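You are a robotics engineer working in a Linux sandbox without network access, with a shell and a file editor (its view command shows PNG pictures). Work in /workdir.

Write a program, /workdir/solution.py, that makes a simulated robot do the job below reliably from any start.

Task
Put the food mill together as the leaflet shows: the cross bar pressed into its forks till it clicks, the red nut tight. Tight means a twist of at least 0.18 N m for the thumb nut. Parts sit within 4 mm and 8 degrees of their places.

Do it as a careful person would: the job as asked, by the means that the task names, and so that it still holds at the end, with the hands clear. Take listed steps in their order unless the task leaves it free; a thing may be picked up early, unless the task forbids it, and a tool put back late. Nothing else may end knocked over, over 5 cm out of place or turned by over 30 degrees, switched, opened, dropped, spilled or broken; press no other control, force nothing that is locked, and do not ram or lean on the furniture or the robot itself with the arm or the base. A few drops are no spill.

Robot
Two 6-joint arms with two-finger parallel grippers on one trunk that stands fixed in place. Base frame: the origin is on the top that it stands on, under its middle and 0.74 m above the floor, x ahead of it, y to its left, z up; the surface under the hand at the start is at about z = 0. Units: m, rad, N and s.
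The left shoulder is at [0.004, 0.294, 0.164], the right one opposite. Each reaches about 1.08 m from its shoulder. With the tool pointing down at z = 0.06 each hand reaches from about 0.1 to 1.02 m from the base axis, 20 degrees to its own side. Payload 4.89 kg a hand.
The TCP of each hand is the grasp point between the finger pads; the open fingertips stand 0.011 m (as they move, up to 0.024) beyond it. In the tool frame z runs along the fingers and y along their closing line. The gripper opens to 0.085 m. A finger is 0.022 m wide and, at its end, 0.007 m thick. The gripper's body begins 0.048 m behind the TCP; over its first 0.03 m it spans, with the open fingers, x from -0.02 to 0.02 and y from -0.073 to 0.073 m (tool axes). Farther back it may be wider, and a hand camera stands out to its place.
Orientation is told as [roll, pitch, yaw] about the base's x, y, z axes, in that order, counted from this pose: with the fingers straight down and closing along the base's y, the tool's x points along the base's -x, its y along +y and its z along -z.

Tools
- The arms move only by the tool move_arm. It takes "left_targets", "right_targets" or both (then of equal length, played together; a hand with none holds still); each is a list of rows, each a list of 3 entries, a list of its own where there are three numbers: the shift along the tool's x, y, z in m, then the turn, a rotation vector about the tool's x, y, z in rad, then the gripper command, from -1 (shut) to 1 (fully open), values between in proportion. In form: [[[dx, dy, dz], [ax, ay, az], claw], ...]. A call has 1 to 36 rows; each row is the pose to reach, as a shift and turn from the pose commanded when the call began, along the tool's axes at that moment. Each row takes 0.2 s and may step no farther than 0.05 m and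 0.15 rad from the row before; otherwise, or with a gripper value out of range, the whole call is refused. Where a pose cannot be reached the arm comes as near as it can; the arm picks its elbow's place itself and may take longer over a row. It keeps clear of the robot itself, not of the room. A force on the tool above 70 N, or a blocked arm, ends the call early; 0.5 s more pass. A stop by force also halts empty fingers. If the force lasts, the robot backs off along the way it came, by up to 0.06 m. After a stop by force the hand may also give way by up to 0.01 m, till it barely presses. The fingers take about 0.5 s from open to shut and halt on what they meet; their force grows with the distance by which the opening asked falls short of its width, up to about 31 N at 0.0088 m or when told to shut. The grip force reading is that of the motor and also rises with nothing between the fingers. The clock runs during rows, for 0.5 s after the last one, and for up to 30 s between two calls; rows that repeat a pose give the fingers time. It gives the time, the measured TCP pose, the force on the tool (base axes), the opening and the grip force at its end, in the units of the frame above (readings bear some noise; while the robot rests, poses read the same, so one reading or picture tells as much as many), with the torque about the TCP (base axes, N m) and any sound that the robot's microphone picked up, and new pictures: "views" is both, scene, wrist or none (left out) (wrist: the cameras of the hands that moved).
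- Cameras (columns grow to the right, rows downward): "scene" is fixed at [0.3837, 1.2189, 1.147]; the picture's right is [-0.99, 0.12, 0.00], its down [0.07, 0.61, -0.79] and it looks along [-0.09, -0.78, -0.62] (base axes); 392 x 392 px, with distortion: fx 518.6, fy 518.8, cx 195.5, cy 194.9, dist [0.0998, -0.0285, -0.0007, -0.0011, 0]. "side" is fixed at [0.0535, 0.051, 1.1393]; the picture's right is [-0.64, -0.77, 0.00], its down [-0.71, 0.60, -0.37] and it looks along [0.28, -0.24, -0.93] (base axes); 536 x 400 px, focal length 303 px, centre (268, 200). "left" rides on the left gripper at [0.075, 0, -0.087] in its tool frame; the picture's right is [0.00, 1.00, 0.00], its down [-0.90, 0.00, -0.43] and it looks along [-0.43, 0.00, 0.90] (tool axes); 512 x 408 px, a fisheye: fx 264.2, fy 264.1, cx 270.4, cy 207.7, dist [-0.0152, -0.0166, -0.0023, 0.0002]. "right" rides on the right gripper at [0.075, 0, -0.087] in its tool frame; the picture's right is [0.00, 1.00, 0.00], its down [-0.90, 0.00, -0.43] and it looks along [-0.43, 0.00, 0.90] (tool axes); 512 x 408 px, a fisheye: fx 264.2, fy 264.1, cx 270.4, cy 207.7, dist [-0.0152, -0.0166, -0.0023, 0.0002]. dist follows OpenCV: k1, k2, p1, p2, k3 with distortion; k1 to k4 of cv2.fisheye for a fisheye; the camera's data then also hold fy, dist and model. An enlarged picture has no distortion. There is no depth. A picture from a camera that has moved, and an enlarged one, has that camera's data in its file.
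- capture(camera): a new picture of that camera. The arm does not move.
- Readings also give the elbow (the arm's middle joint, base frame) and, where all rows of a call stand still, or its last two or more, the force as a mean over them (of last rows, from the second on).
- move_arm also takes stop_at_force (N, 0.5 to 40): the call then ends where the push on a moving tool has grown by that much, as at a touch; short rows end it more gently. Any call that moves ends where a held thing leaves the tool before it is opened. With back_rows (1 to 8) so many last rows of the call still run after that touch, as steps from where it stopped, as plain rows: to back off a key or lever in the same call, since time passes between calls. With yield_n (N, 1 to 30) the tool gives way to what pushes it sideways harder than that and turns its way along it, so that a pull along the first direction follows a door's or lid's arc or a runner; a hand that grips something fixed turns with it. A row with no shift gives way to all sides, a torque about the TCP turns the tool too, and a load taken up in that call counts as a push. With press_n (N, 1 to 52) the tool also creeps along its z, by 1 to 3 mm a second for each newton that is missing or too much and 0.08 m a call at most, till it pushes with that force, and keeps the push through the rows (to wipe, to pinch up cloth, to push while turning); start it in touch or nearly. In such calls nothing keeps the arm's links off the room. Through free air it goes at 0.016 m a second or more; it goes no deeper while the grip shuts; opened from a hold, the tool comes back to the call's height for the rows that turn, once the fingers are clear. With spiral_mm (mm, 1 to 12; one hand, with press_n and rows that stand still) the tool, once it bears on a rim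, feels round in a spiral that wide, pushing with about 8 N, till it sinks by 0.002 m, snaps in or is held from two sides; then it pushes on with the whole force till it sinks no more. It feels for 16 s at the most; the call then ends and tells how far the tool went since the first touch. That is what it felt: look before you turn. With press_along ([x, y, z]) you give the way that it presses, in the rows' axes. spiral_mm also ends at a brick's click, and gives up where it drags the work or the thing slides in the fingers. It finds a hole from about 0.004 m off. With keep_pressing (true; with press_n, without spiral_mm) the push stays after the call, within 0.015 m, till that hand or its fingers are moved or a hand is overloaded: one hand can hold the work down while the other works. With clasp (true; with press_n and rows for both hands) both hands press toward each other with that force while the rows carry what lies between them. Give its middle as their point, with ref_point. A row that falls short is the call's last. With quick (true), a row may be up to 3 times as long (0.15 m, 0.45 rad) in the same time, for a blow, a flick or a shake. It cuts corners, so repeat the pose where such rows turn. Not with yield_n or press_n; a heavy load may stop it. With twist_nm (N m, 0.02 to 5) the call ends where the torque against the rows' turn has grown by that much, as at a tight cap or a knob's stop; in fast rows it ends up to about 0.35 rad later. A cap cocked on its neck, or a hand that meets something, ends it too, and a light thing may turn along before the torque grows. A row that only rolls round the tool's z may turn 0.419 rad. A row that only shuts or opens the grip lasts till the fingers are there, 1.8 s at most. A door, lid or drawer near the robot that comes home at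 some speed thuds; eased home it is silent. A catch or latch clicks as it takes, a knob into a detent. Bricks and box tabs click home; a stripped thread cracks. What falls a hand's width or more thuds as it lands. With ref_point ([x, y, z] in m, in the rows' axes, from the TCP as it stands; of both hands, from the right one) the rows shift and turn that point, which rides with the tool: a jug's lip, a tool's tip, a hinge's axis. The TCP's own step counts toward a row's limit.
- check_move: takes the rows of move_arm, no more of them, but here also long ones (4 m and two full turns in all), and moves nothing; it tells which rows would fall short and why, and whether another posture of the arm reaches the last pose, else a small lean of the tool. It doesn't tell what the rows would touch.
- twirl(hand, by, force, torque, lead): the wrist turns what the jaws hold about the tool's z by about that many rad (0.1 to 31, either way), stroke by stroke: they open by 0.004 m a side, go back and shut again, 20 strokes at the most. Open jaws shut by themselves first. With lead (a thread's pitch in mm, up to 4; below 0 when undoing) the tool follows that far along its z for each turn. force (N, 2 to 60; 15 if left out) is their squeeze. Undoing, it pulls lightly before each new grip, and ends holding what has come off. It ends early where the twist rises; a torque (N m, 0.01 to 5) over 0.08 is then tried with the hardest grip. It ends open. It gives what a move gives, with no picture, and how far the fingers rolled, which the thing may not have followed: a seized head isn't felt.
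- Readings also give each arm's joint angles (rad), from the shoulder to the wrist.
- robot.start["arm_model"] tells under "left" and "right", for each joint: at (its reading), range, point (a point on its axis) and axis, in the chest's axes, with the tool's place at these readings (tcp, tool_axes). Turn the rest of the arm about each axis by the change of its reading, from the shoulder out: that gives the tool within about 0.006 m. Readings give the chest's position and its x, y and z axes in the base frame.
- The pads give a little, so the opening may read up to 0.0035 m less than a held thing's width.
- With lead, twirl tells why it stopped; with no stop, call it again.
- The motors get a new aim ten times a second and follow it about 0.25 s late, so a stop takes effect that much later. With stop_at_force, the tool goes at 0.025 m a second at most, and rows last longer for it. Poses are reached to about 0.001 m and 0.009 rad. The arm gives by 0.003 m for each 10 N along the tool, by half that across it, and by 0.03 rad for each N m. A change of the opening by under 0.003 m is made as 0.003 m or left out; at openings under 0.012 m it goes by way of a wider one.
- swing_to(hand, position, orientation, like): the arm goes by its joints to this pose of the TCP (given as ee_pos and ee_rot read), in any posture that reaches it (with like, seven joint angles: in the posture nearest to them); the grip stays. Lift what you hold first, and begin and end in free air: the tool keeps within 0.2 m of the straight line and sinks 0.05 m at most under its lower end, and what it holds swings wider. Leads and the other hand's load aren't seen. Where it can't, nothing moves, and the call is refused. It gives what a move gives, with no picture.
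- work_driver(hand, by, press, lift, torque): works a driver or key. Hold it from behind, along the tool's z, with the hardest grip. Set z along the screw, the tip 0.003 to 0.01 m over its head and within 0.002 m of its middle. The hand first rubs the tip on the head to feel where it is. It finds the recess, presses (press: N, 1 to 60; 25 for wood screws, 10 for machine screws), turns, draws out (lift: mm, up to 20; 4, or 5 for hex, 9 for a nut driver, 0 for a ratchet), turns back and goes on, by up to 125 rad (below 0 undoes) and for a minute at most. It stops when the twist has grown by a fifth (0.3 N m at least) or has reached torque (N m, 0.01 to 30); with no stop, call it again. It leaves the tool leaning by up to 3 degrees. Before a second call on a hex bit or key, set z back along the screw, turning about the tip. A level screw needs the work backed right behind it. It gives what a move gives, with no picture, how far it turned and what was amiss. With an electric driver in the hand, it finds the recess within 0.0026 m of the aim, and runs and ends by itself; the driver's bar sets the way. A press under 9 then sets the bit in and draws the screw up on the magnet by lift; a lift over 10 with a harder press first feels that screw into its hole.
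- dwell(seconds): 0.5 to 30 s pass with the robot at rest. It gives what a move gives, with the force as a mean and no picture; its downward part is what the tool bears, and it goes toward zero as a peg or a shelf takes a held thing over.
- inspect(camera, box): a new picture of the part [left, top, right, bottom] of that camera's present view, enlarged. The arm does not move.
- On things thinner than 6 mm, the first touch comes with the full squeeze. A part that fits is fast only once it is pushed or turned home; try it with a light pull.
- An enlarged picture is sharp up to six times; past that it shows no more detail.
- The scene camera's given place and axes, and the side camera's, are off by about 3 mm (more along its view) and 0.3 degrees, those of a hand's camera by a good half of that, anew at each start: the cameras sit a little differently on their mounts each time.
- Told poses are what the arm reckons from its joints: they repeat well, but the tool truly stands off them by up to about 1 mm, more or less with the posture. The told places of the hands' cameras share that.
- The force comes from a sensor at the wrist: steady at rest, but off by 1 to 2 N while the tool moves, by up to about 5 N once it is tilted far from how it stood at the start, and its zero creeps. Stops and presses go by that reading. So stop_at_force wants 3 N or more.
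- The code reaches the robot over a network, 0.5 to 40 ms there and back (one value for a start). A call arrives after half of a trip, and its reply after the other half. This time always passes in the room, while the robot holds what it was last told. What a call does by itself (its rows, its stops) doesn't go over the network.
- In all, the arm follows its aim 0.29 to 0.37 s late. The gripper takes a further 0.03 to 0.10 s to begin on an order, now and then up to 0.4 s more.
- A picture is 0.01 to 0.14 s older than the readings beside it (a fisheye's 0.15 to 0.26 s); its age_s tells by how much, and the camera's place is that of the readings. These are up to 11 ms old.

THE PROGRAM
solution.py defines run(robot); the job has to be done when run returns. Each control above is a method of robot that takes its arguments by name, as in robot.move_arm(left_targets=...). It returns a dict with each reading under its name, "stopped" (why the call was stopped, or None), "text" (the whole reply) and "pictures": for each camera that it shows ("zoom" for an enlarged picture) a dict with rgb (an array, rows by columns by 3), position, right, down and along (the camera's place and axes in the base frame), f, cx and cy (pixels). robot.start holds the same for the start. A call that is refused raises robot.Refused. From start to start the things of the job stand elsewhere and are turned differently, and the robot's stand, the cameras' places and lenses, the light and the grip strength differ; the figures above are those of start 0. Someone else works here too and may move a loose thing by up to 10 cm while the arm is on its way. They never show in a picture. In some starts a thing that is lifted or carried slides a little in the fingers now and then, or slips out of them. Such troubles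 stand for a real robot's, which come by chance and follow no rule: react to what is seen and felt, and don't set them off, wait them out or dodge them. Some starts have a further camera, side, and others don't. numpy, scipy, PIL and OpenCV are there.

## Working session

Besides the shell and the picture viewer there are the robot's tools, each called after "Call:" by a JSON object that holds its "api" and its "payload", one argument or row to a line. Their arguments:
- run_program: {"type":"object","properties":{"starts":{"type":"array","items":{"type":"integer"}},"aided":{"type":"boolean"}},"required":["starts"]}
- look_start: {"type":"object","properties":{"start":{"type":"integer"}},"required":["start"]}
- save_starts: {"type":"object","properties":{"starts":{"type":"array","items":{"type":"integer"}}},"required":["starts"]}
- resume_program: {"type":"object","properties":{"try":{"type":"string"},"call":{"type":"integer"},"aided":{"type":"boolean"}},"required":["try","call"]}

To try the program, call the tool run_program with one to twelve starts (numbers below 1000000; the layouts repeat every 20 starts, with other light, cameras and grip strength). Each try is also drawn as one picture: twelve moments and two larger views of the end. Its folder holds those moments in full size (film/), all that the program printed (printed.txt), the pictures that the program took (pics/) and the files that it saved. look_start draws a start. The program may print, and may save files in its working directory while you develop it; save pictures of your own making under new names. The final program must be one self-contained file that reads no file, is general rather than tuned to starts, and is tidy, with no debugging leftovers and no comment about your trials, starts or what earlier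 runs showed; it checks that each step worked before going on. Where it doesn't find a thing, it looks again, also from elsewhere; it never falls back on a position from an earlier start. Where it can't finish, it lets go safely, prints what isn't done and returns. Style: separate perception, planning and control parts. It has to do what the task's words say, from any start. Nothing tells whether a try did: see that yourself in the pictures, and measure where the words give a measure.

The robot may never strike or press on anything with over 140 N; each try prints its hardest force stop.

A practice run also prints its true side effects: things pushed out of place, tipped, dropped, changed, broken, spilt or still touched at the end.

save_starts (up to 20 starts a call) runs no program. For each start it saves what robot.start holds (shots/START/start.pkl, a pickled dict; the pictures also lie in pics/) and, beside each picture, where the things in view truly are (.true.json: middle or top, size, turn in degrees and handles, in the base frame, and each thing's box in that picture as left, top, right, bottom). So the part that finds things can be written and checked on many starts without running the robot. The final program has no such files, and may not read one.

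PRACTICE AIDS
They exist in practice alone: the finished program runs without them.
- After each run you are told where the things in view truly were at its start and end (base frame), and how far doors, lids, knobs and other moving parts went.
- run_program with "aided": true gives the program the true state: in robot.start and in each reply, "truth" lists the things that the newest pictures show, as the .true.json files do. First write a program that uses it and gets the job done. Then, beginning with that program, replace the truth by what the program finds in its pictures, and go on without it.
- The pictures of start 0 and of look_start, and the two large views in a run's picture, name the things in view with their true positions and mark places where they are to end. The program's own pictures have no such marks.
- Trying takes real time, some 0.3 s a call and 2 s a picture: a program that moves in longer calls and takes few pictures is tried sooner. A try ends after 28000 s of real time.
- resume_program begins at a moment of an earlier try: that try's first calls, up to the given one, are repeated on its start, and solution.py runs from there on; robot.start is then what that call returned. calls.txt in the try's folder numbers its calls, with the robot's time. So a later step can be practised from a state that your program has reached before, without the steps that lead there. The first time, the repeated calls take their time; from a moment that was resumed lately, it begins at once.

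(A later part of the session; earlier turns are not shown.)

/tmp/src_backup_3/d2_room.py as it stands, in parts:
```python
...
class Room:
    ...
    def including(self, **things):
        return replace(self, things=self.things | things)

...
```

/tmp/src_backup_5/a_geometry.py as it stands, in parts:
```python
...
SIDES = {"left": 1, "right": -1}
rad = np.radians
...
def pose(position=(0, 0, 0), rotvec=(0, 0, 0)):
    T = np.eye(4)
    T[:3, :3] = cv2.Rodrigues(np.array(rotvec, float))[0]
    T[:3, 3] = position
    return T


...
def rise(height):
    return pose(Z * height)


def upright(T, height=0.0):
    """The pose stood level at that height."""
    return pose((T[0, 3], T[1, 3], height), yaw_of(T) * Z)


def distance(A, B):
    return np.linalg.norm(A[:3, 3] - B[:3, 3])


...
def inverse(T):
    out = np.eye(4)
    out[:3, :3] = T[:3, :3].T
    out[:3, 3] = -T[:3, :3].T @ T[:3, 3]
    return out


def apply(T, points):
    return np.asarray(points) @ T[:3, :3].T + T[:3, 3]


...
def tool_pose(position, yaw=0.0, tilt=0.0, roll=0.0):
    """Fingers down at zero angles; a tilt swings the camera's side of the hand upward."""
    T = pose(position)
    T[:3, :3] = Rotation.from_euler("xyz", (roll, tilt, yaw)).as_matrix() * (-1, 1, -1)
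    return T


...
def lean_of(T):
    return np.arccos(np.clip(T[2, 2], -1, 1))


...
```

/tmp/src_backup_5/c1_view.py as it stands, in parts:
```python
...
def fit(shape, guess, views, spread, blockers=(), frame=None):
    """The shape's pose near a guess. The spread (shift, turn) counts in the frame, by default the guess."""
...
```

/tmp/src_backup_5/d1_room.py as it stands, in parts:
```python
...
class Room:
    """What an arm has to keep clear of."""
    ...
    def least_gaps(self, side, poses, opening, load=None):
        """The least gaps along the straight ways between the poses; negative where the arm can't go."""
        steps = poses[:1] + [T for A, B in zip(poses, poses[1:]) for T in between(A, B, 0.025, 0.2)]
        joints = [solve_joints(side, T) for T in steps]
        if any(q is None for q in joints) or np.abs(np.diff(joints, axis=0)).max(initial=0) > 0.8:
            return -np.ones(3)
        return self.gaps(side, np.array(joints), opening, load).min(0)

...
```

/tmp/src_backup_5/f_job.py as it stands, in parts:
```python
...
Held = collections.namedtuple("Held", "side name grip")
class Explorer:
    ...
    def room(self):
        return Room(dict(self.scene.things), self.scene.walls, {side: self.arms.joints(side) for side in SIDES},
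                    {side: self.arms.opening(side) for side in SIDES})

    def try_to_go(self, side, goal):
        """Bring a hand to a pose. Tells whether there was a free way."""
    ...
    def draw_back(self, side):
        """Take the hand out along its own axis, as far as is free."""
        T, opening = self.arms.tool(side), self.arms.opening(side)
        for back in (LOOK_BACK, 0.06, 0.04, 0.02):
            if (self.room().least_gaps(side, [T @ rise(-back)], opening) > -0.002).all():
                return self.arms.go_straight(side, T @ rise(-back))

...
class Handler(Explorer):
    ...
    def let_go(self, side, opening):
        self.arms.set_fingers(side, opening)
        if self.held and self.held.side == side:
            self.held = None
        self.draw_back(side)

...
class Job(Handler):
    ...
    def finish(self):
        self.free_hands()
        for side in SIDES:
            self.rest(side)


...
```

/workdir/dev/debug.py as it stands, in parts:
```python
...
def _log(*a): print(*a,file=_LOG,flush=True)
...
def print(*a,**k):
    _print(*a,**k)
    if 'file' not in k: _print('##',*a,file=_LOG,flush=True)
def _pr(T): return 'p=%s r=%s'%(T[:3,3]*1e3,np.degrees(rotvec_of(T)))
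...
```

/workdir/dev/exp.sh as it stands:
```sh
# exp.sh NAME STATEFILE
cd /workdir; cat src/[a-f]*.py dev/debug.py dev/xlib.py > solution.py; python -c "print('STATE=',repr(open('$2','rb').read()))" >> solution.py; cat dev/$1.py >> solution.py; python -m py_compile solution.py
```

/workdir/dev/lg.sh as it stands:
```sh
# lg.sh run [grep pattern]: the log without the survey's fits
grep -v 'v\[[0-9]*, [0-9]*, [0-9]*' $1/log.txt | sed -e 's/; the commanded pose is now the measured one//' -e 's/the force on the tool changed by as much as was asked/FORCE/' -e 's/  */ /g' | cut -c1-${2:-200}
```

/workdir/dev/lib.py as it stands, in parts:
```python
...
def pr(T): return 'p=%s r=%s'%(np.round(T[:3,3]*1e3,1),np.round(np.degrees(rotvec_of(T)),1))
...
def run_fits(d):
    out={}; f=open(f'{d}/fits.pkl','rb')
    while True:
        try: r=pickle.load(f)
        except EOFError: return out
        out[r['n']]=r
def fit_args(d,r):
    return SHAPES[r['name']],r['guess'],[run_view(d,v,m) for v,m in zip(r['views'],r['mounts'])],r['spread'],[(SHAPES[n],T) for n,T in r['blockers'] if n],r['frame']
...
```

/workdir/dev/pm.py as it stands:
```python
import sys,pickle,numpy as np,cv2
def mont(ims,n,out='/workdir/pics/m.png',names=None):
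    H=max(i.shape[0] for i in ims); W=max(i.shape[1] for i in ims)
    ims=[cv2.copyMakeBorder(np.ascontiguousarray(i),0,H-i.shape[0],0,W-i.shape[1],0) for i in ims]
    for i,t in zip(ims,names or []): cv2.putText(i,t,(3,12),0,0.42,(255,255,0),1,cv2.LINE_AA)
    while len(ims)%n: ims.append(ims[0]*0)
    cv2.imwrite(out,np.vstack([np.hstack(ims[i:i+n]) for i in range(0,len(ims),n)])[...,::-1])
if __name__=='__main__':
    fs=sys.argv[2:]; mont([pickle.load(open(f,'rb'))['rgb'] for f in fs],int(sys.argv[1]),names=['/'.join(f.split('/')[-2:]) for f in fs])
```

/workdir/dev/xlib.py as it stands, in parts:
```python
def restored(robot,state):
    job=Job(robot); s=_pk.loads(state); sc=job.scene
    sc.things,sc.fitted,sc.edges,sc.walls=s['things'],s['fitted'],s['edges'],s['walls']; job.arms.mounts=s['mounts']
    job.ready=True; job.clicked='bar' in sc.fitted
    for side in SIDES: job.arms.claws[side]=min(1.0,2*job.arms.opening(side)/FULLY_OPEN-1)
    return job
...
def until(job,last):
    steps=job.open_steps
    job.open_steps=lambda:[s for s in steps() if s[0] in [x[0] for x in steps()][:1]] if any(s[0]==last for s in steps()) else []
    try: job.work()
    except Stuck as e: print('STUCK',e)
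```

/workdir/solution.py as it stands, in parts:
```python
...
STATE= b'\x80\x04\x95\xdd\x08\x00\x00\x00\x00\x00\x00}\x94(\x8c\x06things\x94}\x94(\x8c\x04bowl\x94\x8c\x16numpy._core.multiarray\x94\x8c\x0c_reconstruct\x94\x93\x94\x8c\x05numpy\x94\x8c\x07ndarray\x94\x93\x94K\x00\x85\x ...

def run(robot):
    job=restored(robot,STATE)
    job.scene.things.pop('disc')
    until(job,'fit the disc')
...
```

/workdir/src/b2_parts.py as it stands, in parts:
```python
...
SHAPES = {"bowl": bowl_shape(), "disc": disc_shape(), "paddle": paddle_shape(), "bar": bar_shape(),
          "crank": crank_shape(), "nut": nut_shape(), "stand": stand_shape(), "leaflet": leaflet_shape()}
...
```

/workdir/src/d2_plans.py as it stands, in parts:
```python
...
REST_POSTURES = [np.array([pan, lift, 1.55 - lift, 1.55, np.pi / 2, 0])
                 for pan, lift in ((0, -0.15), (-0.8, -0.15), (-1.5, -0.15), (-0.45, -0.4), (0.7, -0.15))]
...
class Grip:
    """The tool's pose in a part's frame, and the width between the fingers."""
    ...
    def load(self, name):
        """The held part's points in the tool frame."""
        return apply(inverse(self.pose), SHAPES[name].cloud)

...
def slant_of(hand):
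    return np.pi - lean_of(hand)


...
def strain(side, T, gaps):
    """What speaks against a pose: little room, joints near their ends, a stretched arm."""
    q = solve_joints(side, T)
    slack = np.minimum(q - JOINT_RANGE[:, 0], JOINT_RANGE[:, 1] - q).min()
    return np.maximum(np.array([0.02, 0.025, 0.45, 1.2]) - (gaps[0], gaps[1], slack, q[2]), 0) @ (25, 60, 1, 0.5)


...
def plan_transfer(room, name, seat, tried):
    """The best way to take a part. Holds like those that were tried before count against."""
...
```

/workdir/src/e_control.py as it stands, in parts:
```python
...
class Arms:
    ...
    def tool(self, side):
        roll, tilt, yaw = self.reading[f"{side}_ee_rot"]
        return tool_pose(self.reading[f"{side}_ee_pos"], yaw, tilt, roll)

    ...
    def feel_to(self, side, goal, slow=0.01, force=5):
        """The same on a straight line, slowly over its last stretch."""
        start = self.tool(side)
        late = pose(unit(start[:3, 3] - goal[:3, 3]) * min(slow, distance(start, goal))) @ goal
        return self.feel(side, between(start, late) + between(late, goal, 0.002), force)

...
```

Call:
{"api": "resume_program", "payload": {
  "try": "036_start89",
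  "call": 41
}}

```text
start 89: the program ran to its end; ended at 218 s after 40 calls; force stops 0; side effects: none; picture: runs/038_start89/film.png
truly, at the start (base frame, m): food mill bowl middle [0.433, -0.154, 0.064], turned -4.0 degrees; sieve disc middle [0.19, -0.533, 0.014], turned -18.0 degrees; paddle middle [0.455, -0.543, 0.056], turned -82.0 degrees; mill crank middle [0.228, -0.17, 0.02], turned -27.0 degrees; cross bar middle [0.16, 0.114, 0.005], turned -59.0 degrees; thumb nut middle [0.441, -0.593, 0.008], turned 149.0 degrees; paddle stand middle [0.485, -0.4, 0.016], turned -90.0 degrees; leaflet middle [0.679, -0.258, 0.133], turned -90.0 degrees
truly, at the end (base frame, m): food mill bowl middle [0.433, -0.154, 0.064], turned -4.0 degrees; sieve disc middle [0.43, -0.198, 0.058], turned -16.0 degrees; paddle middle [0.455, -0.543, 0.056], turned -82.0 degrees; mill crank middle [0.228, -0.17, 0.02], turned -27.0 degrees; cross bar middle [0.16, 0.114, 0.005], turned -59.0 degrees; thumb nut middle [0.441, -0.593, 0.008], turned 149.0 degrees; leaflet middle [0.679, -0.258, 0.133], turned -90.0 degrees; paddle stand middle [0.485, -0.4, 0.016], turned -90.0 degrees
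Done: fit the disc.
```

```bash
cd /workdir; sh dev/lg.sh runs/038_start89 220 | head -80; grep "fit.* disc" runs/038_start89/log.txt | cut -c1-160 | head
```

```text
 state1 after c0
> mount disc
> survey bowl disc
c1 t127 move r n18 p=[ 489.3 -285.9 349.9] F=[-0.2 0.6 -0.1] open=9.6 heard: thud
c2 t130 move l n11 p=[279.3 121. 399.8] F=[ 0.1 0. -1. ] open=85.3 
c4 t134 move l n17 p=[359.3 360.3 420.8] F=[ 0.4 -1.3 0.3] open=85.3 
c6 t138 move l n17 p=[330.4 339.9 419.6] F=[ 0.4 -1.5 -0.2] open=85.3 
c8 t141 move l n8 p=[487.7 285.5 350.2] F=[-0.3 -0.3 0.4] open=85.3 
c9 t143 move r n11 p=[ 280.5 -120.2 400.5] F=[ 1.2 -0.1 -0.4] open=9.6 
c10 t145 move r n3 p=[ 280.5 -120.2 400.4] F=[ 0.5 -0.2 -0.6] open=85.3 
c12 t149 move r n17 p=[ 360.2 -360.3 419.2] F=[0.4 0.3 0.5] open=85.3 
c14 t153 move r n17 p=[ 329.9 -339.8 420. ] F=[ 0.7 0.8 -0.2] open=85.3 
 plan disc right fit rest [-0.8 -0.1] tilt 0 grip [ 0. 0. 30.] 0.6s
c16 t172 move l n13 p=[453.6 633.8 350.1] F=[ 0.4 -1. 0.4] open=85.3 
> grasp disc right
c17 t174 move r n3 p=[ 329.9 -339.8 419.9] F=[ 0.7 0.7 -0.2] open=23.6 
c18 t179 move r n22 p=[476.4 52.4 169.1] F=[-0.2 0.3 -0.2] open=23.6 
c19 t181 move r n5 p=[442.4 124.4 111.8] F=[ 0.5 0.2 -0.1] open=23.6 
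 fit15 disc v[6, 7] sup 0.94 p=[442. 126.3 2.1] r=[ 0. -0.1 1.8] | d p=[0.2 2.2 2.1] r=[ 0. -0.1 1.7]
c22 t183 move r n3 p=[442. 126.4 111.8] F=[ 0.2 -0.2 -0.1] open=23.6 
c23 t186 move r n8 {'stop_at_force': 5} p=[442.6 125.6 66.8] F=[-0.1 0.5 -0.2] open=23.6 
 fit16 disc v[8, 9] sup 0.93 p=[441.9 126. 1.9] r=[-0. -0.1 2. ] | d p=[-0.1 -0.3 1.9] r=[-0. -0.1 0.2]
c26 t188 move r n3 p=[441.1 126.2 66.9] F=[-0.1 0.7 0. ] open=23.6 
c27 t190 move r n8 {'stop_at_force': 5} p=[441.7 126.3 32.2] F=[0. 0.2 0.3] open=23.6 
c28 t192 move r n3 p=[441.6 126.3 32.2] F=[-0.1 0.2 0.6] open=9.9 
c29 t193 move r n3 p=[441.8 126.2 57.2] F=[ 0.2 0.1 -1.6] open=9.9 
> insert
> aim
c30 t198 move r n18 p=[ 439.6 -215.9 188.9] F=[ 0. 0.7 -1.5] open=9.9 
 fit17 disc v[10, 11] sup 0.82 p=[ 439.9 -214.8 158.7] r=[ -0. 0.1 -64.1] | d p=[0.8 0.8 0.2] r=[-0. 0.1 -0.1]
 fit18 disc v[10, 11] sup 0.82 p=[ 439.9 -214.8 158.6] r=[ -0. 0. -64.1] | d p=[0.9 0.8 0.3] r=[-0.1 -0. -0.1]
 fit19 bowl v[10] sup 0.85 p=[ 429.8 -197.1 1.3] r=[-0. 0. -4.2] | d p=[-0.4 0.3 0.4] r=[0. 0. 0.2]
c33 t200 move r n3 p=[ 429.9 -197.8 176.2] F=[-0.4 -0.2 -0.9] open=9.9 
c34 t207 move r n21 {'stop_at_force': 4} p=[ 429.6 -198.5 77.9] F=[ 0.2 -0.1 0.3] open=9.9 stopped in row 20 (right hand): FORCE; the commanded pose now lies on the row's line, as far along as the tool got
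c35 t208 move r n3 p=[ 429.6 -198.5 77.9] F=[ 0.1 0.5 -0.1] open=23.6 
c36 t210 move r n5 p=[ 429. -198.6 157.7] F=[ 0.2 0.6 -0.6] open=23.6 
> sits disc right
 fit20 bowl v[12] sup 0.90 p=[ 430.1 -197.7 1.9] r=[-0.1 -0. -4.3] | d p=[ 0.3 -0.6 0.5] r=[-0. -0. -0.1]
 fit21 disc v[12, 13] sup 0.68 p=[ 430.1 -198.6 44.3] r=[ -0.2 -0. -64.4] | d p=[ 1.4 -0.4 0.3] r=[-0.1 -0.1 0. ]
 fit22 disc v[12, 13] sup 0.83 p=[ 429.6 -196. 47.8] r=[ -0.8 -0.5 -64.4] | d p=[-1.2 0.3 3.8] r=[-0.4 -0.8 0. ]
## Done: fit the disc.
> free_hands
c39 t215 move l n13 p=[488.6 286.1 350.6] F=[0.2 0. 0.3] open=85.3 
c40 t218 move r n13 p=[ 488.5 -285.8 350. ] F=[ 0.2 0.5 -0.7] open=23.6 
  fit10 disc v[0, 1, 2, 3, 4, 5] sup 0.91 p=[441.8 124.1   1.5] r=[0.  0.  0.1] | d p=[-4.2 -0.9  1.5] r=[0.  0.  0.1]
  fit11 disc v[0, 1, 2, 3, 4, 5] sup 0.22 p=[427.2 124.9   0.3] r=[0.  0.  0.1] | d p=[11.2 -0.1  0.3] r=[0.  0.  0.1]
  fit12 disc v[0, 1, 2, 3, 4, 5] sup 0.88 p=[440.8 124.    3.7] r=[-0.3  1.1  0.5] | d p=[24.8 -1.   3.7] r=[-0.3  1.1  0.5]
  fit13 disc v[0, 1, 2, 3, 4, 5] sup 0.08 p=[445.3  98.7   0.1] r=[ 0. -0. -0.] | d p=[-0.7  3.7  0.1] r=[ 0. -0. -0.]
  fit14 disc v[0, 1, 2, 3, 4, 5] sup 0.89 p=[441.  123.7   3.7] r=[-0.5  0.9  0.5] | d p=[-5.  28.7  3.7] r=[-0.5  0.9  0.5]
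  fit15 disc v[6, 7] sup 0.94 p=[442.  126.3   2.1] r=[ 0.  -0.1  1.8] | d p=[0.2 2.2 2.1] r=[ 0.  -0.1  1.7]
  fit16 disc v[8, 9] sup 0.93 p=[441.9 126.    1.9] r=[-0.  -0.1  2. ] | d p=[-0.1 -0.3  1.9] r=[-0.  -0.1  0.2]
  fit17 disc v[10, 11] sup 0.82 p=[ 439.9 -214.8  158.7] r=[ -0.    0.1 -64.1] | d p=[0.8 0.8 0.2] r=[-0.   0.1 -0.1]
  fit18 disc v[10, 11] sup 0.82 p=[ 439.9 -214.8  158.6] r=[ -0.    0.  -64.1] | d p=[0.9 0.8 0.3] r=[-0.1 -0.  -0.1]
  fit21 disc v[12, 13] sup 0.68 p=[ 430.1 -198.6   44.3] r=[ -0.2  -0.  -64.4] | d p=[ 1.4 -0.4  0.3] r=[-0.1 -0.1  0. ]
```

View /workdir/runs/038_start89/film.png

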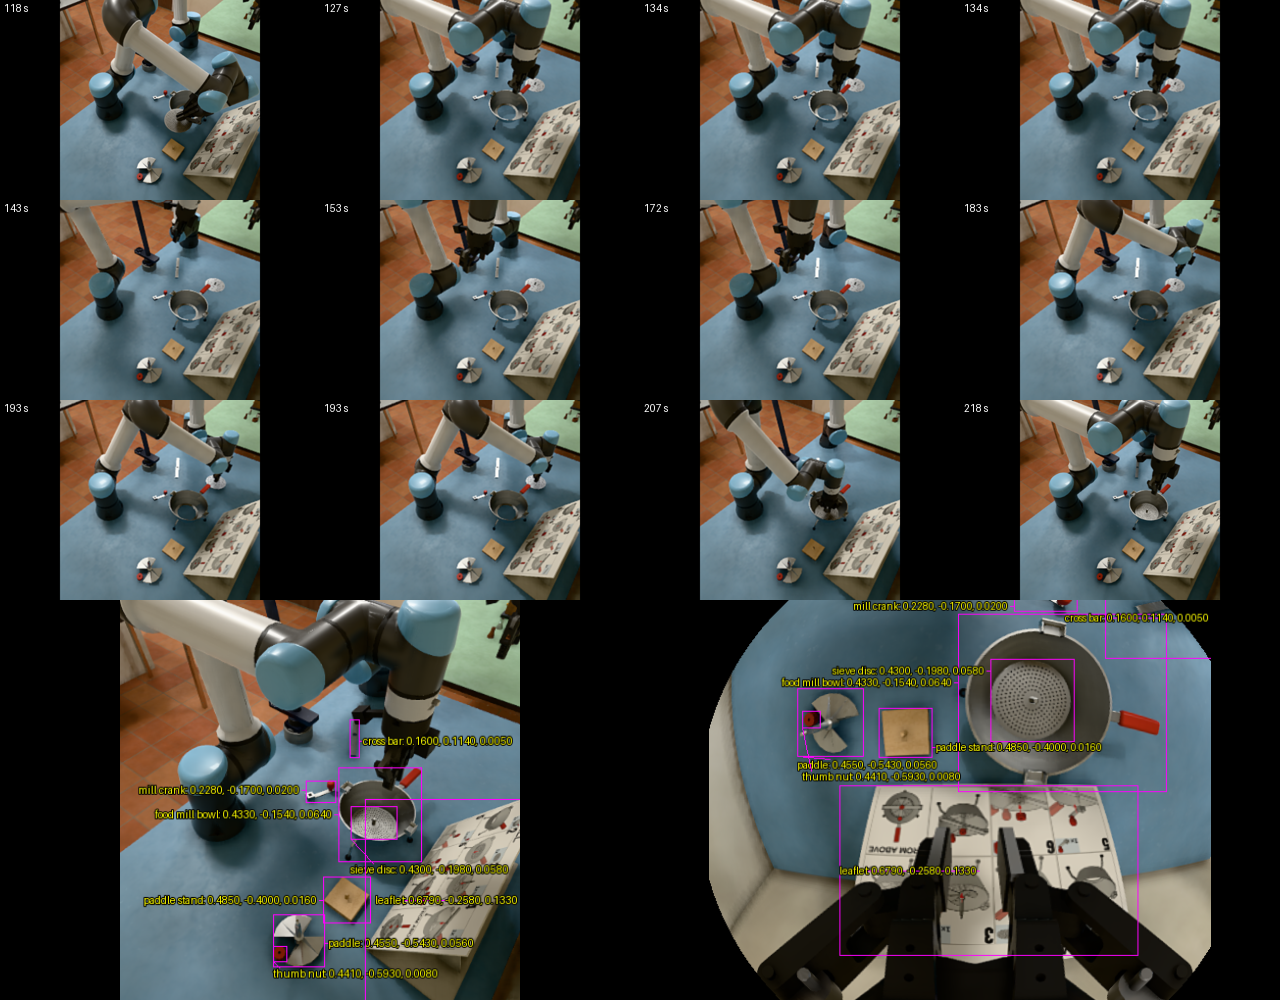

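```bash
cd /workdir; diff -r src /tmp/src_backup_5 | head -60; cat > dev/t27.py <<'E'
exec(open('/workdir/dev/lib.py').read())
for d in sorted(glob.glob('/workdir/runs/03[56]_start*')):
    if '89' in d: continue
    out=[]
    for n,r in run_fits(d).items():
        if r['name']=='disc' and len(r['views'])<=2 and r['support']>0.5:
            f=fit(*fit_args(d,r)); out.append((distance(f.pose,r['pose'])*1e3,f.support-r['support']))
    out=np.array(out); print(d[-7:],len(out),'max shift %.1f mm'%out[:,0].max(),'support change %.2f..%.2f'%(out[:,1].min(),out[:,1].max()))
E
OMP_NUM_THREADS=1 python dev/t27.py; sh dev/exp.sh x_pin runs/036_start89/state1.pkl
```

```text
diff -r src/b2_parts.py /tmp/src_backup_5/b2_parts.py
29,30c29
<     rims = [loop(ring(0.061, 0.003, 48)), loop(ring(0.06, 0, 48))]
<     return Shape([pin], rims, [lathe([(0.061, 0), (0.061, 0.003)], 24)])
---
>     return Shape([pin], [loop(ring(0.061, 0.003, 48))], [lathe([(0.061, 0), (0.061, 0.003)], 24)])
83,84c82
< OTHER_SIDES = {"disc": [(0, 0.4, 0.92)], "paddle": [(0.86, -0.3, 0.42)], "bar": [Y, Z], "crank": [X, -X],
<                "nut": [(0.97, 0.26, 0), Z]}
---
> OTHER_SIDES = {"paddle": [(0.86, -0.3, 0.42)], "bar": [Y, Z], "crank": [X, -X], "nut": [(0.97, 0.26, 0), Z]}
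87,88d84
< # How parts may be let go: as they lie, but a disc that is held by its rim leans on its far edge.
< RELEASES = RESTS | {"disc": [np.eye(4), pose(0.026 * Z, rad(-25) * X)]}
106,107c102
<     roll: float = 0.0       # about the part's x, for a part that doesn't lie upright
<     slant: float = 60       # of the hand from the vertical at the most, in degrees
---
>     roll: float = 0.0       # about the part's x, for a part that lies on its side
122,123c117
<     "disc": Part([Pinch((0, 0, 0.014), 0.008, 0.01, ALL_ROUND),
<                   Pinch((0, -0.048, 0.0015), 0.014, 0.003, (0, 180), 0, False, rad(90), 75)], 15, 0.044, 0.145, 0.005),
---
>     "disc": Part([Pinch((0, 0, 0.014), 0.008, 0.01, ALL_ROUND)], 15, 0.044, 0.145, 0.005),
diff -r src/d2_plans.py /tmp/src_backup_5/d2_plans.py
40,41c40
<         from_above = hand[2, 2] < -0.15 and (abs(hand[2, 1]) < 0.6 or self.width < 0.005)
<         return from_above and self.lack(T) < 0.008 and lowest > -self.lack(T)
---
>         return hand[2, 2] < -0.15 and abs(hand[2, 1]) < 0.6 and self.lack(T) < 0.008 and lowest > -self.lack(T)
77c76
<             for rest in RELEASES[name] if slant < rad(pinch.slant) else ():
---
>             for rest in RESTS[name] if slant < rad(60) else ():
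170c169
<     for rest in filter(grip.suits, RELEASES[name]):
---
>     for rest in filter(grip.suits, RESTS[name]):
diff -r src/e_control.py /tmp/src_backup_5/e_control.py
27c27
<         return self.claws[side] == -1 and self.opening(side) > 0.0015
---
>         return self.claws[side] == -1 and self.opening(side) > 0.003
start73 9 max shift 0.0 mm support change 0.00..0.00
start74 7 max shift 0.0 mm support change 0.00..0.00
start76 9 max shift 0.0 mm support change 0.00..0.00
start77 11 max shift 0.0 mm support change 0.00..0.00
start78 7 max shift 0.0 mm support change 0.00..0.00
start79 7 max shift 0.0 mm support change 0.00..0.00
start80 7 max shift 0.0 mm support change 0.00..0.00
start81 7 max shift 0.0 mm support change 0.00..0.00
start82 7 max shift 0.0 mm support change 0.00..0.00
start83 7 max shift 0.0 mm support change 0.00..0.00
start84 10 max shift 0.0 mm support change 0.00..0.00
start92 7 max shift 0.0 mm support change 0.00..0.00
start85 7 max shift 0.0 mm support change 0.00..0.00
start86 7 max shift 0.0 mm support change 0.00..0.00
start87 7 max shift 0.0 mm support change 0.00..0.00
start88 8 max shift 0.0 mm support change 0.00..0.00
start90 7 max shift 0.0 mm support change 0.00..0.00
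start91 7 max shift 0.0 mm support change 0.00..0.00
start93 11 max shift 0.0 mm support change 0.00..0.00
start94 9 max shift 0.0 mm support change 0.00..0.00
start95 11 max shift 0.0 mm support change 0.00..0.00
start96 7 max shift 0.0 mm support change 0.00..0.00
start97 11 max shift 0.0 mm support change 0.00..0.00
```

Call:
{"api": "resume_program", "payload": {
  "try": "036_start89",
  "call": 44
}}

```text
start 89: the program ran to its end; ended at 510 s after 141 calls; force stops 0; side effects: none; picture: runs/039_start89/film.png
truly, at the start (base frame, m): food mill bowl middle [0.433, -0.154, 0.064], turned -4.0 degrees; sieve disc middle [0.19, -0.533, 0.014], turned -18.0 degrees; paddle middle [0.455, -0.543, 0.056], turned -82.0 degrees; mill crank middle [0.228, -0.17, 0.02], turned -27.0 degrees; cross bar middle [0.16, 0.114, 0.005], turned -59.0 degrees; thumb nut middle [0.441, -0.593, 0.008], turned 149.0 degrees; paddle stand middle [0.485, -0.4, 0.016], turned -90.0 degrees; leaflet middle [0.679, -0.258, 0.133], turned -90.0 degrees
truly, at the end (base frame, m): food mill bowl middle [0.433, -0.154, 0.064], turned -4.0 degrees; sieve disc middle [0.525, -0.287, 0.014], turned 158.0 degrees; paddle middle [0.455, -0.543, 0.056], turned -82.0 degrees; mill crank middle [0.228, -0.17, 0.02], turned -27.0 degrees; cross bar middle [0.16, 0.114, 0.005], turned -59.0 degrees; thumb nut middle [0.441, -0.593, 0.008], turned 149.0 degrees; leaflet middle [0.682, -0.258, 0.133], turned -90.0 degrees; paddle stand middle [0.485, -0.4, 0.016], turned -90.0 degrees
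Trying again: no hand can get at the disc.
Trying again: no hand can get at the disc.
Trying again: no hand can get at the disc.
Trying again: no hand can get at the disc.
Trying again: no hand can get at the disc.
Trying again: no hand can get at the disc.
Trying again: no hand can get at the disc.
Trying again: no hand can get at the disc.
Trying again: no hand can get at the disc.
STUCK too many tries to fit the disc
```

```bash
cd /workdir; sh dev/lg.sh runs/039_start89 200 | head -24; grep "fit.* disc" runs/039_start89/log.txt | cut -c1-160 | head -12; grep -n "heard" runs/039_start89/log.txt | head -3
```

```text
 state1 after c0
> mount disc
> survey bowl disc
c1 t132 move r n3 p=[ 488.4 -285.7 350. ] F=[-0.1 0.5 0.1] open=9.6 heard: thud
c3 t136 move l n17 p=[360.2 360.2 420.7] F=[ 0.9 -1.3 0.8] open=85.3 
c5 t140 move l n17 p=[330.3 340. 419.5] F=[ 0.8 -0.8 -0.8] open=85.3 
c7 t142 move l n8 p=[487.8 286. 349.5] F=[ 0.2 -0.8 0. ] open=85.3 
c8 t145 move r n11 p=[ 279.6 -120.7 400.6] F=[ 0.8 0. -0.1] open=9.6 
c9 t147 move r n3 p=[ 279.6 -120.7 400.5] F=[ 0.7 -0.3 -0.6] open=84.9 
c11 t151 move r n17 p=[ 360.7 -360.1 420. ] F=[ 0.2 -0.3 0.1] open=84.9 
c13 t155 move r n17 p=[ 330. -340. 419.5] F=[ 0.5 0.3 -0.3] open=84.9 
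## Trying again: no hand can get at the disc.
> recover disc
> free_hands
> survey bowl disc
c15 t174 move r n8 p=[ 487.9 -285.6 350.3] F=[-1. 0.5 0. ] open=84.9 
c16 t177 move l n11 p=[279.7 120.8 400. ] F=[ 0.7 -1.1 -1. ] open=85.3 
c18 t181 move l n17 p=[360.6 359.1 419.8] F=[ 1.3 -1.3 0.6] open=85.3 
c20 t185 move l n17 p=[329.7 340.2 420.4] F=[ 0.5 -0.1 -0.5] open=85.3 
c22 t187 move l n8 p=[489. 286.1 350. ] F=[-0.6 0. -0.5] open=85.3 
c23 t190 move r n11 p=[ 279.8 -120.5 399. ] F=[ 0.2 -0.1 -0.8] open=84.9 
c25 t194 move r n17 p=[ 359.5 -360. 421.1] F=[0. 0.4 0. ] open=84.9 
c27 t198 move r n17 p=[ 330.5 -339.8 419.5] F=[ 0.7 -0.2 -0.6] open=84.9 
 state2 after c28
  fit10 disc v[0, 1, 2, 3, 4, 5] sup 0.51 p=[ 533.7 -284.5   -0.1] r=[ 0. -0. -0.] | d p=[ 0.7  1.5 -0.1] r=[ 0. -0. -0.]
  fit11 disc v[0, 1, 2, 3, 4, 5] sup 0.48 p=[ 530.8 -287.7    6.4] r=[ 7.8 10.3  0.2] | d p=[-2.2 -1.7  6.4] r=[ 7.8 10.3  0.2]
  fit12 disc v[0, 1, 2, 3, 4, 5] sup 0.17 p=[ 544.3 -315.1    0.1] r=[ 0. -0. -0.] | d p=[-3.7 -2.1  0.1] r=[ 0. -0. -0.]
  fit13 disc v[0, 1, 2, 3, 4, 5] sup 0.28 p=[ 542.3 -304.9   10.9] r=[ 5.  -4.2  0.2] | d p=[-5.7  8.1 10.9] r=[ 5.  -4.2  0.2]
  fit14 disc v[0, 1, 2, 3, 4, 5] sup 0.11 p=[ 535.5 -259.9    0.5] r=[0. 0. 0.] | d p=[ 5.5 -3.9  0.5] r=[0. 0. 0.]
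  fit15 disc v[0, 1, 2, 3, 4, 5] sup 0.32 p=[ 535.4 -263.7    9.3] r=[ 1.9  1.8 -0.1] | d p=[ 5.4 -7.7  9.3] r=[ 1.9  1.8 -0.1]
  fit16 disc v[0, 1, 2, 3, 4, 5] sup 0.82 p=[ 530.1 -291.4   25.5] r=[-155.7  -27.     8.5] | d p=[-5.   0.3 -0.6] r=[0.  0.1 5.9]
  fit17 disc v[0, 1, 2, 3, 4, 5] sup 0.40 p=[ 536.5 -305.9   26. ] r=[ -3.2 173.9 -34.5] | d p=[13.2 -1.1 -0.1] r=[0.  0.1 3.4]
  fit18 disc v[0, 1, 2, 3, 4, 5] sup 0.42 p=[ 534.9 -301.    31.2] r=[ -1.5 165.2 -30.7] | d p=[ 9.5 -6.1  5.5] r=[0.4 9.5 4.1]
  fit19 disc v[0, 1, 2, 3, 4, 5] sup 0.31 p=[ 518.3 -306.2   26. ] r=[ -25.6 -173.6   35. ] | d p=[ 0.2  0.4 -0.1] r=[-0.  -0.  -0.5]
  fit20 disc v[0, 1, 2, 3, 4, 5] sup 0.53 p=[ 527.9 -304.3   21. ] r=[ -28.3 -162.6   30.2] | d p=[-4.2 -3.7 -4.7] r=[ -2.3 -10.3  -5.6]
  fit26 disc v[6, 7, 8, 9, 10, 11] sup 0.82 p=[ 529.9 -291.5   26. ] r=[-155.3  -29.7    9. ] | d p=[-0.3  0.1 -0.1] r=[0. 0. 2.]
4:c1 t132 move r n3  p=[ 488.4 -285.7  350. ] F=[-0.1  0.5  0.1] open=9.6 heard: thud
```

View /workdir/runs/039_start89/film.png

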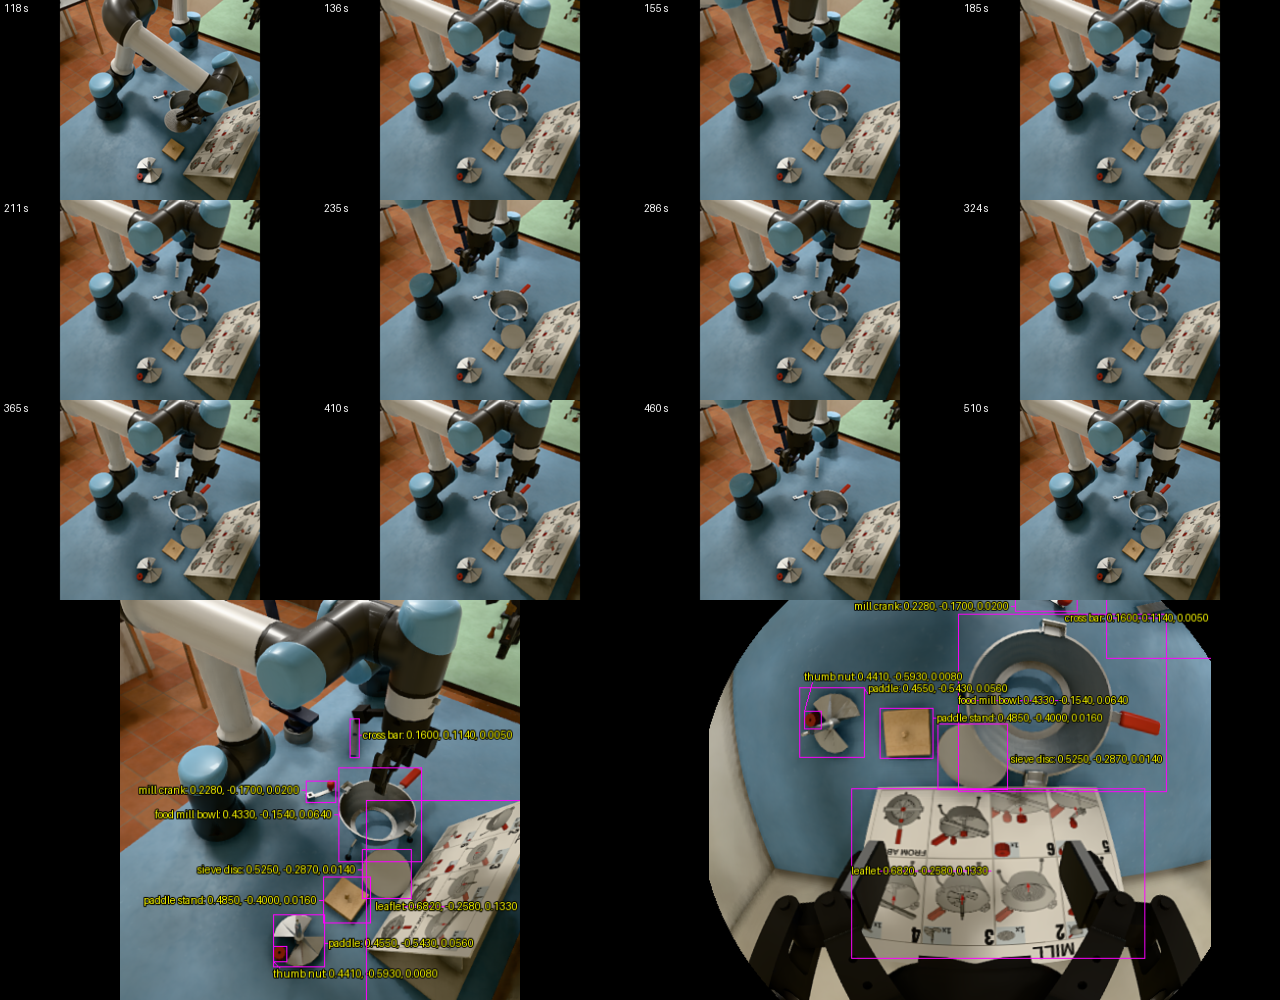

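```bash
cd /workdir; cat > dev/x_pin2.py <<'E'

def run(robot):
    job=restored(robot,STATE); job.arms.claws['right']=-1
    job.scene.things.pop('disc')
    grip=Grip(inverse(pose((0.1908,-0.5324,0.0269)))@job.arms.tool('right'),0.01)
    job.held=Held('right','disc',grip); room=job.room(); opts=[]
    for x in np.arange(0.3,0.6,0.05):
        for y in np.arange(0.0,0.3,0.05):
            for yaw in rad(range(0,360,15)):
                for tilt in (70,-70):
                    H=tool_pose((x,y,0),yaw,rad(tilt)); T=H@inverse(grip.pose)
                    if lean_of(T)<rad(110): continue
                    up=rise(0.003-apply(T,SHAPES['disc'].points)[:,2].min()); H=up@H
                    g=room.least_gaps('right',[H@rise(-0.08),H,rise(0.04)@H],0.024,grip.load('disc'))
                    if (g>(0,0.04,0)).all(): opts.append((strain('right',H,g),H))
    for c,H in sorted(opts,key=lambda o:o[0]):
        if job.try_to_go('right',rise(0.04)@H): break
    _log('laid',c,_pr(H),len(opts))
    job.arms.feel_to('right',H,0.01,4); job.let_go('right',0.024); job.draw_back('right')
    until(job,'fit the disc')
    job.finish()
E
sh dev/exp.sh x_pin2 runs/036_start89/state1.pkl
```

```text
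(no output)
```

Call:
{"api": "resume_program", "payload": {
  "try": "036_start89",
  "call": 39
}}

```text
start 89: the program crashed; ended at 107 s after 0 calls; force stops 0; side effects: fm sieve is still touched; picture: runs/040_start89/film.png
truly, at the start (base frame, m): food mill bowl middle [0.433, -0.154, 0.064], turned -4.0 degrees; sieve disc middle [0.19, -0.533, 0.014], turned -18.0 degrees; paddle middle [0.455, -0.543, 0.056], turned -82.0 degrees; mill crank middle [0.228, -0.17, 0.02], turned -27.0 degrees; cross bar middle [0.16, 0.114, 0.005], turned -59.0 degrees; thumb nut middle [0.441, -0.593, 0.008], turned 149.0 degrees; paddle stand middle [0.485, -0.4, 0.016], turned -90.0 degrees; leaflet middle [0.679, -0.258, 0.133], turned -90.0 degrees
truly, at the end (base frame, m): food mill bowl middle [0.433, -0.154, 0.064], turned -4.0 degrees; sieve disc middle [0.19, -0.532, 0.039], turned -18.0 degrees; paddle middle [0.455, -0.543, 0.056], turned -82.0 degrees; mill crank middle [0.228, -0.17, 0.02], turned -27.0 degrees; cross bar middle [0.16, 0.114, 0.005], turned -59.0 degrees; thumb nut middle [0.441, -0.593, 0.008], turned 149.0 degrees; paddle stand middle [0.485, -0.4, 0.016], turned -90.0 degrees
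Traceback (most recent call last):
  File "solution.py", line 2216, in run
    _log('laid',c,_pr(H),len(opts))
                ^
UnboundLocalError: cannot access local variable 'c' where it is not associated with a value
```

```bash
cd /workdir; cat > dev/t28.py <<'E'
exec(open('/workdir/dev/lib.py').read())
s=pickle.load(open('/workdir/runs/036_start89/state1.pkl','rb')); th=dict(s['things']); T0=th.pop('disc')
room=Room(th,s['walls'],{k:REST_POSTURES[0] for k in SIDES},{k:0.024 for k in SIDES})
p=plan_transfer(room.including(disc=T0),'disc',upright(th['bowl'],0.044),[]); grip=p.grip; print(pr(grip.pose),np.degrees(slant_of(grip.pose)))
for tilt in (50,60,70,-50,-60,-70):
    out=[]
    for yaw in rad(range(0,360,30)):
        H=tool_pose((0.45,0.1,0),yaw,rad(tilt)); T=H@inverse(grip.pose)
        up=rise(0.003-apply(T,SHAPES['disc'].points)[:,2].min()); H=up@H
        out.append(room.least_gaps('right',[H@rise(-0.08),H,rise(0.04)@H],0.024,grip.load('disc')))
    print(tilt,np.degrees(lean_of(T)),H[2,3],np.round(np.array(out).T,3))
E
OMP_NUM_THREADS=1 python dev/t28.py
```

```text
p=[ 9.4 -9.4 28.5] r=[ -48.1 -116.2  -25.7] 56.249999999999986
50 6.249999999999924 0.039394129139874896 [[ 0.119 -1.    -1.    -0.057  0.039  0.05   0.022  0.053  0.144  0.158  0.154  0.147]
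 [-0.015 -1.    -1.     0.062  0.061  0.058  0.013 -0.037 -0.035 -0.031 -0.019 -0.015]
 [ 0.003 -1.    -1.     0.003  0.003  0.003  0.003  0.003  0.003  0.003  0.003  0.003]]
60 3.7499999999997327 0.034533986928471455 [[ 0.141 -1.    -1.    -1.     0.03   0.001 -0.03   0.03   0.113  0.164  0.168  0.161]
 [-0.037 -1.    -1.    -1.     0.054  0.058  0.025 -0.032 -0.041 -0.046 -0.014 -0.034]
 [ 0.003 -1.    -1.    -1.     0.003  0.003  0.003  0.003  0.003  0.003  0.003  0.003]]
70 13.749999999999948 0.0419974592131534 [[-1.    -1.    -1.    -1.     0.021 -0.028 -0.038 -1.     0.084  0.165  0.167  0.17 ]
 [-1.    -1.    -1.    -1.     0.035  0.044 -0.021 -1.    -0.041 -0.042 -0.01  -0.053]
 [-1.    -1.    -1.    -1.     0.003  0.003 -0.01  -1.    -0.021  0.003  0.003  0.003]]
-50 106.25000000000001 0.0671994370045713 [[ 0.041  0.065  0.145  0.17   0.167  0.152  0.106 -1.    -1.    -0.065  0.033  0.057]
 [ 0.013 -0.009 -0.02  -0.024 -0.001 -0.015  0.002 -1.    -1.     0.064  0.044  0.03 ]
 [ 0.004  0.004  0.004  0.004  0.004  0.004  0.004 -1.    -1.     0.004  0.004  0.004]]
-60 116.25 0.05836695975128767 [[-0.02   0.032  0.119  0.163  0.168  0.17   0.128 -1.    -1.    -1.     0.019  0.009]
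 [ 0.028 -0.032 -0.041 -0.032 -0.017 -0.031 -0.037 -1.    -1.    -1.     0.042  0.03 ]
 [ 0.004  0.004  0.004  0.004  0.004  0.004  0.004 -1.    -1.    -1.     0.004  0.004]]
-70 126.25000000000001 0.0478521854429946 [[-0.04   0.024  0.084  0.164  0.167  0.17  -1.    -1.    -1.    -1.     0.021 -0.028]
 [-0.015 -0.036 -0.04  -0.044 -0.011 -0.051 -1.    -1.    -1.    -1.     0.039  0.03 ]
 [-0.017 -0.017 -0.017 -0.017 -0.017 -0.017 -1.    -1.    -1.    -1.    -0.017 -0.017]]
```

```bash
cd /workdir; sed -i 's/for tilt in (70,-70)/for tilt in (60,-60)/; s/(g>(0,0.04,0))/(g>(0,0.035,0))/' dev/x_pin2.py; sh dev/exp.sh x_pin2 runs/036_start89/state1.pkl
```

```text
(no output)
```

Call:
{"api": "resume_program", "payload": {
  "try": "036_start89",
  "call": 39
}}

```text
start 89: the program ran to its end; ended at 527 s after 144 calls; force stops 0; side effects: none; picture: runs/041_start89/film.png
truly, at the start (base frame, m): food mill bowl middle [0.433, -0.154, 0.064], turned -4.0 degrees; sieve disc middle [0.19, -0.533, 0.014], turned -18.0 degrees; paddle middle [0.455, -0.543, 0.056], turned -82.0 degrees; mill crank middle [0.228, -0.17, 0.02], turned -27.0 degrees; cross bar middle [0.16, 0.114, 0.005], turned -59.0 degrees; thumb nut middle [0.441, -0.593, 0.008], turned 149.0 degrees; paddle stand middle [0.485, -0.4, 0.016], turned -90.0 degrees; leaflet middle [0.679, -0.258, 0.133], turned -90.0 degrees
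truly, at the end (base frame, m): food mill bowl middle [0.433, -0.154, 0.064], turned -4.0 degrees; sieve disc middle [0.269, 0.208, 0.014], turned -46.0 degrees; paddle middle [0.455, -0.543, 0.056], turned -82.0 degrees; mill crank middle [0.228, -0.17, 0.02], turned -27.0 degrees; cross bar middle [0.16, 0.114, 0.005], turned -59.0 degrees; thumb nut middle [0.441, -0.593, 0.008], turned 149.0 degrees; leaflet middle [0.679, -0.258, 0.133], turned -90.0 degrees; paddle stand middle [0.485, -0.4, 0.016], turned -90.0 degrees
Trying again: the disc needs another grip.
Trying again: no hand can get at the disc.
Trying again: no hand can get at the disc.
Trying again: no hand can get at the disc.
Trying again: no hand can get at the disc.
Trying again: no hand can get at the disc.
Trying again: no hand can get at the disc.
Trying again: no hand can get at the disc.
Trying again: no hand can get at the disc.
Trying again: no hand can get at the disc.
STUCK too many tries to fit the disc
```

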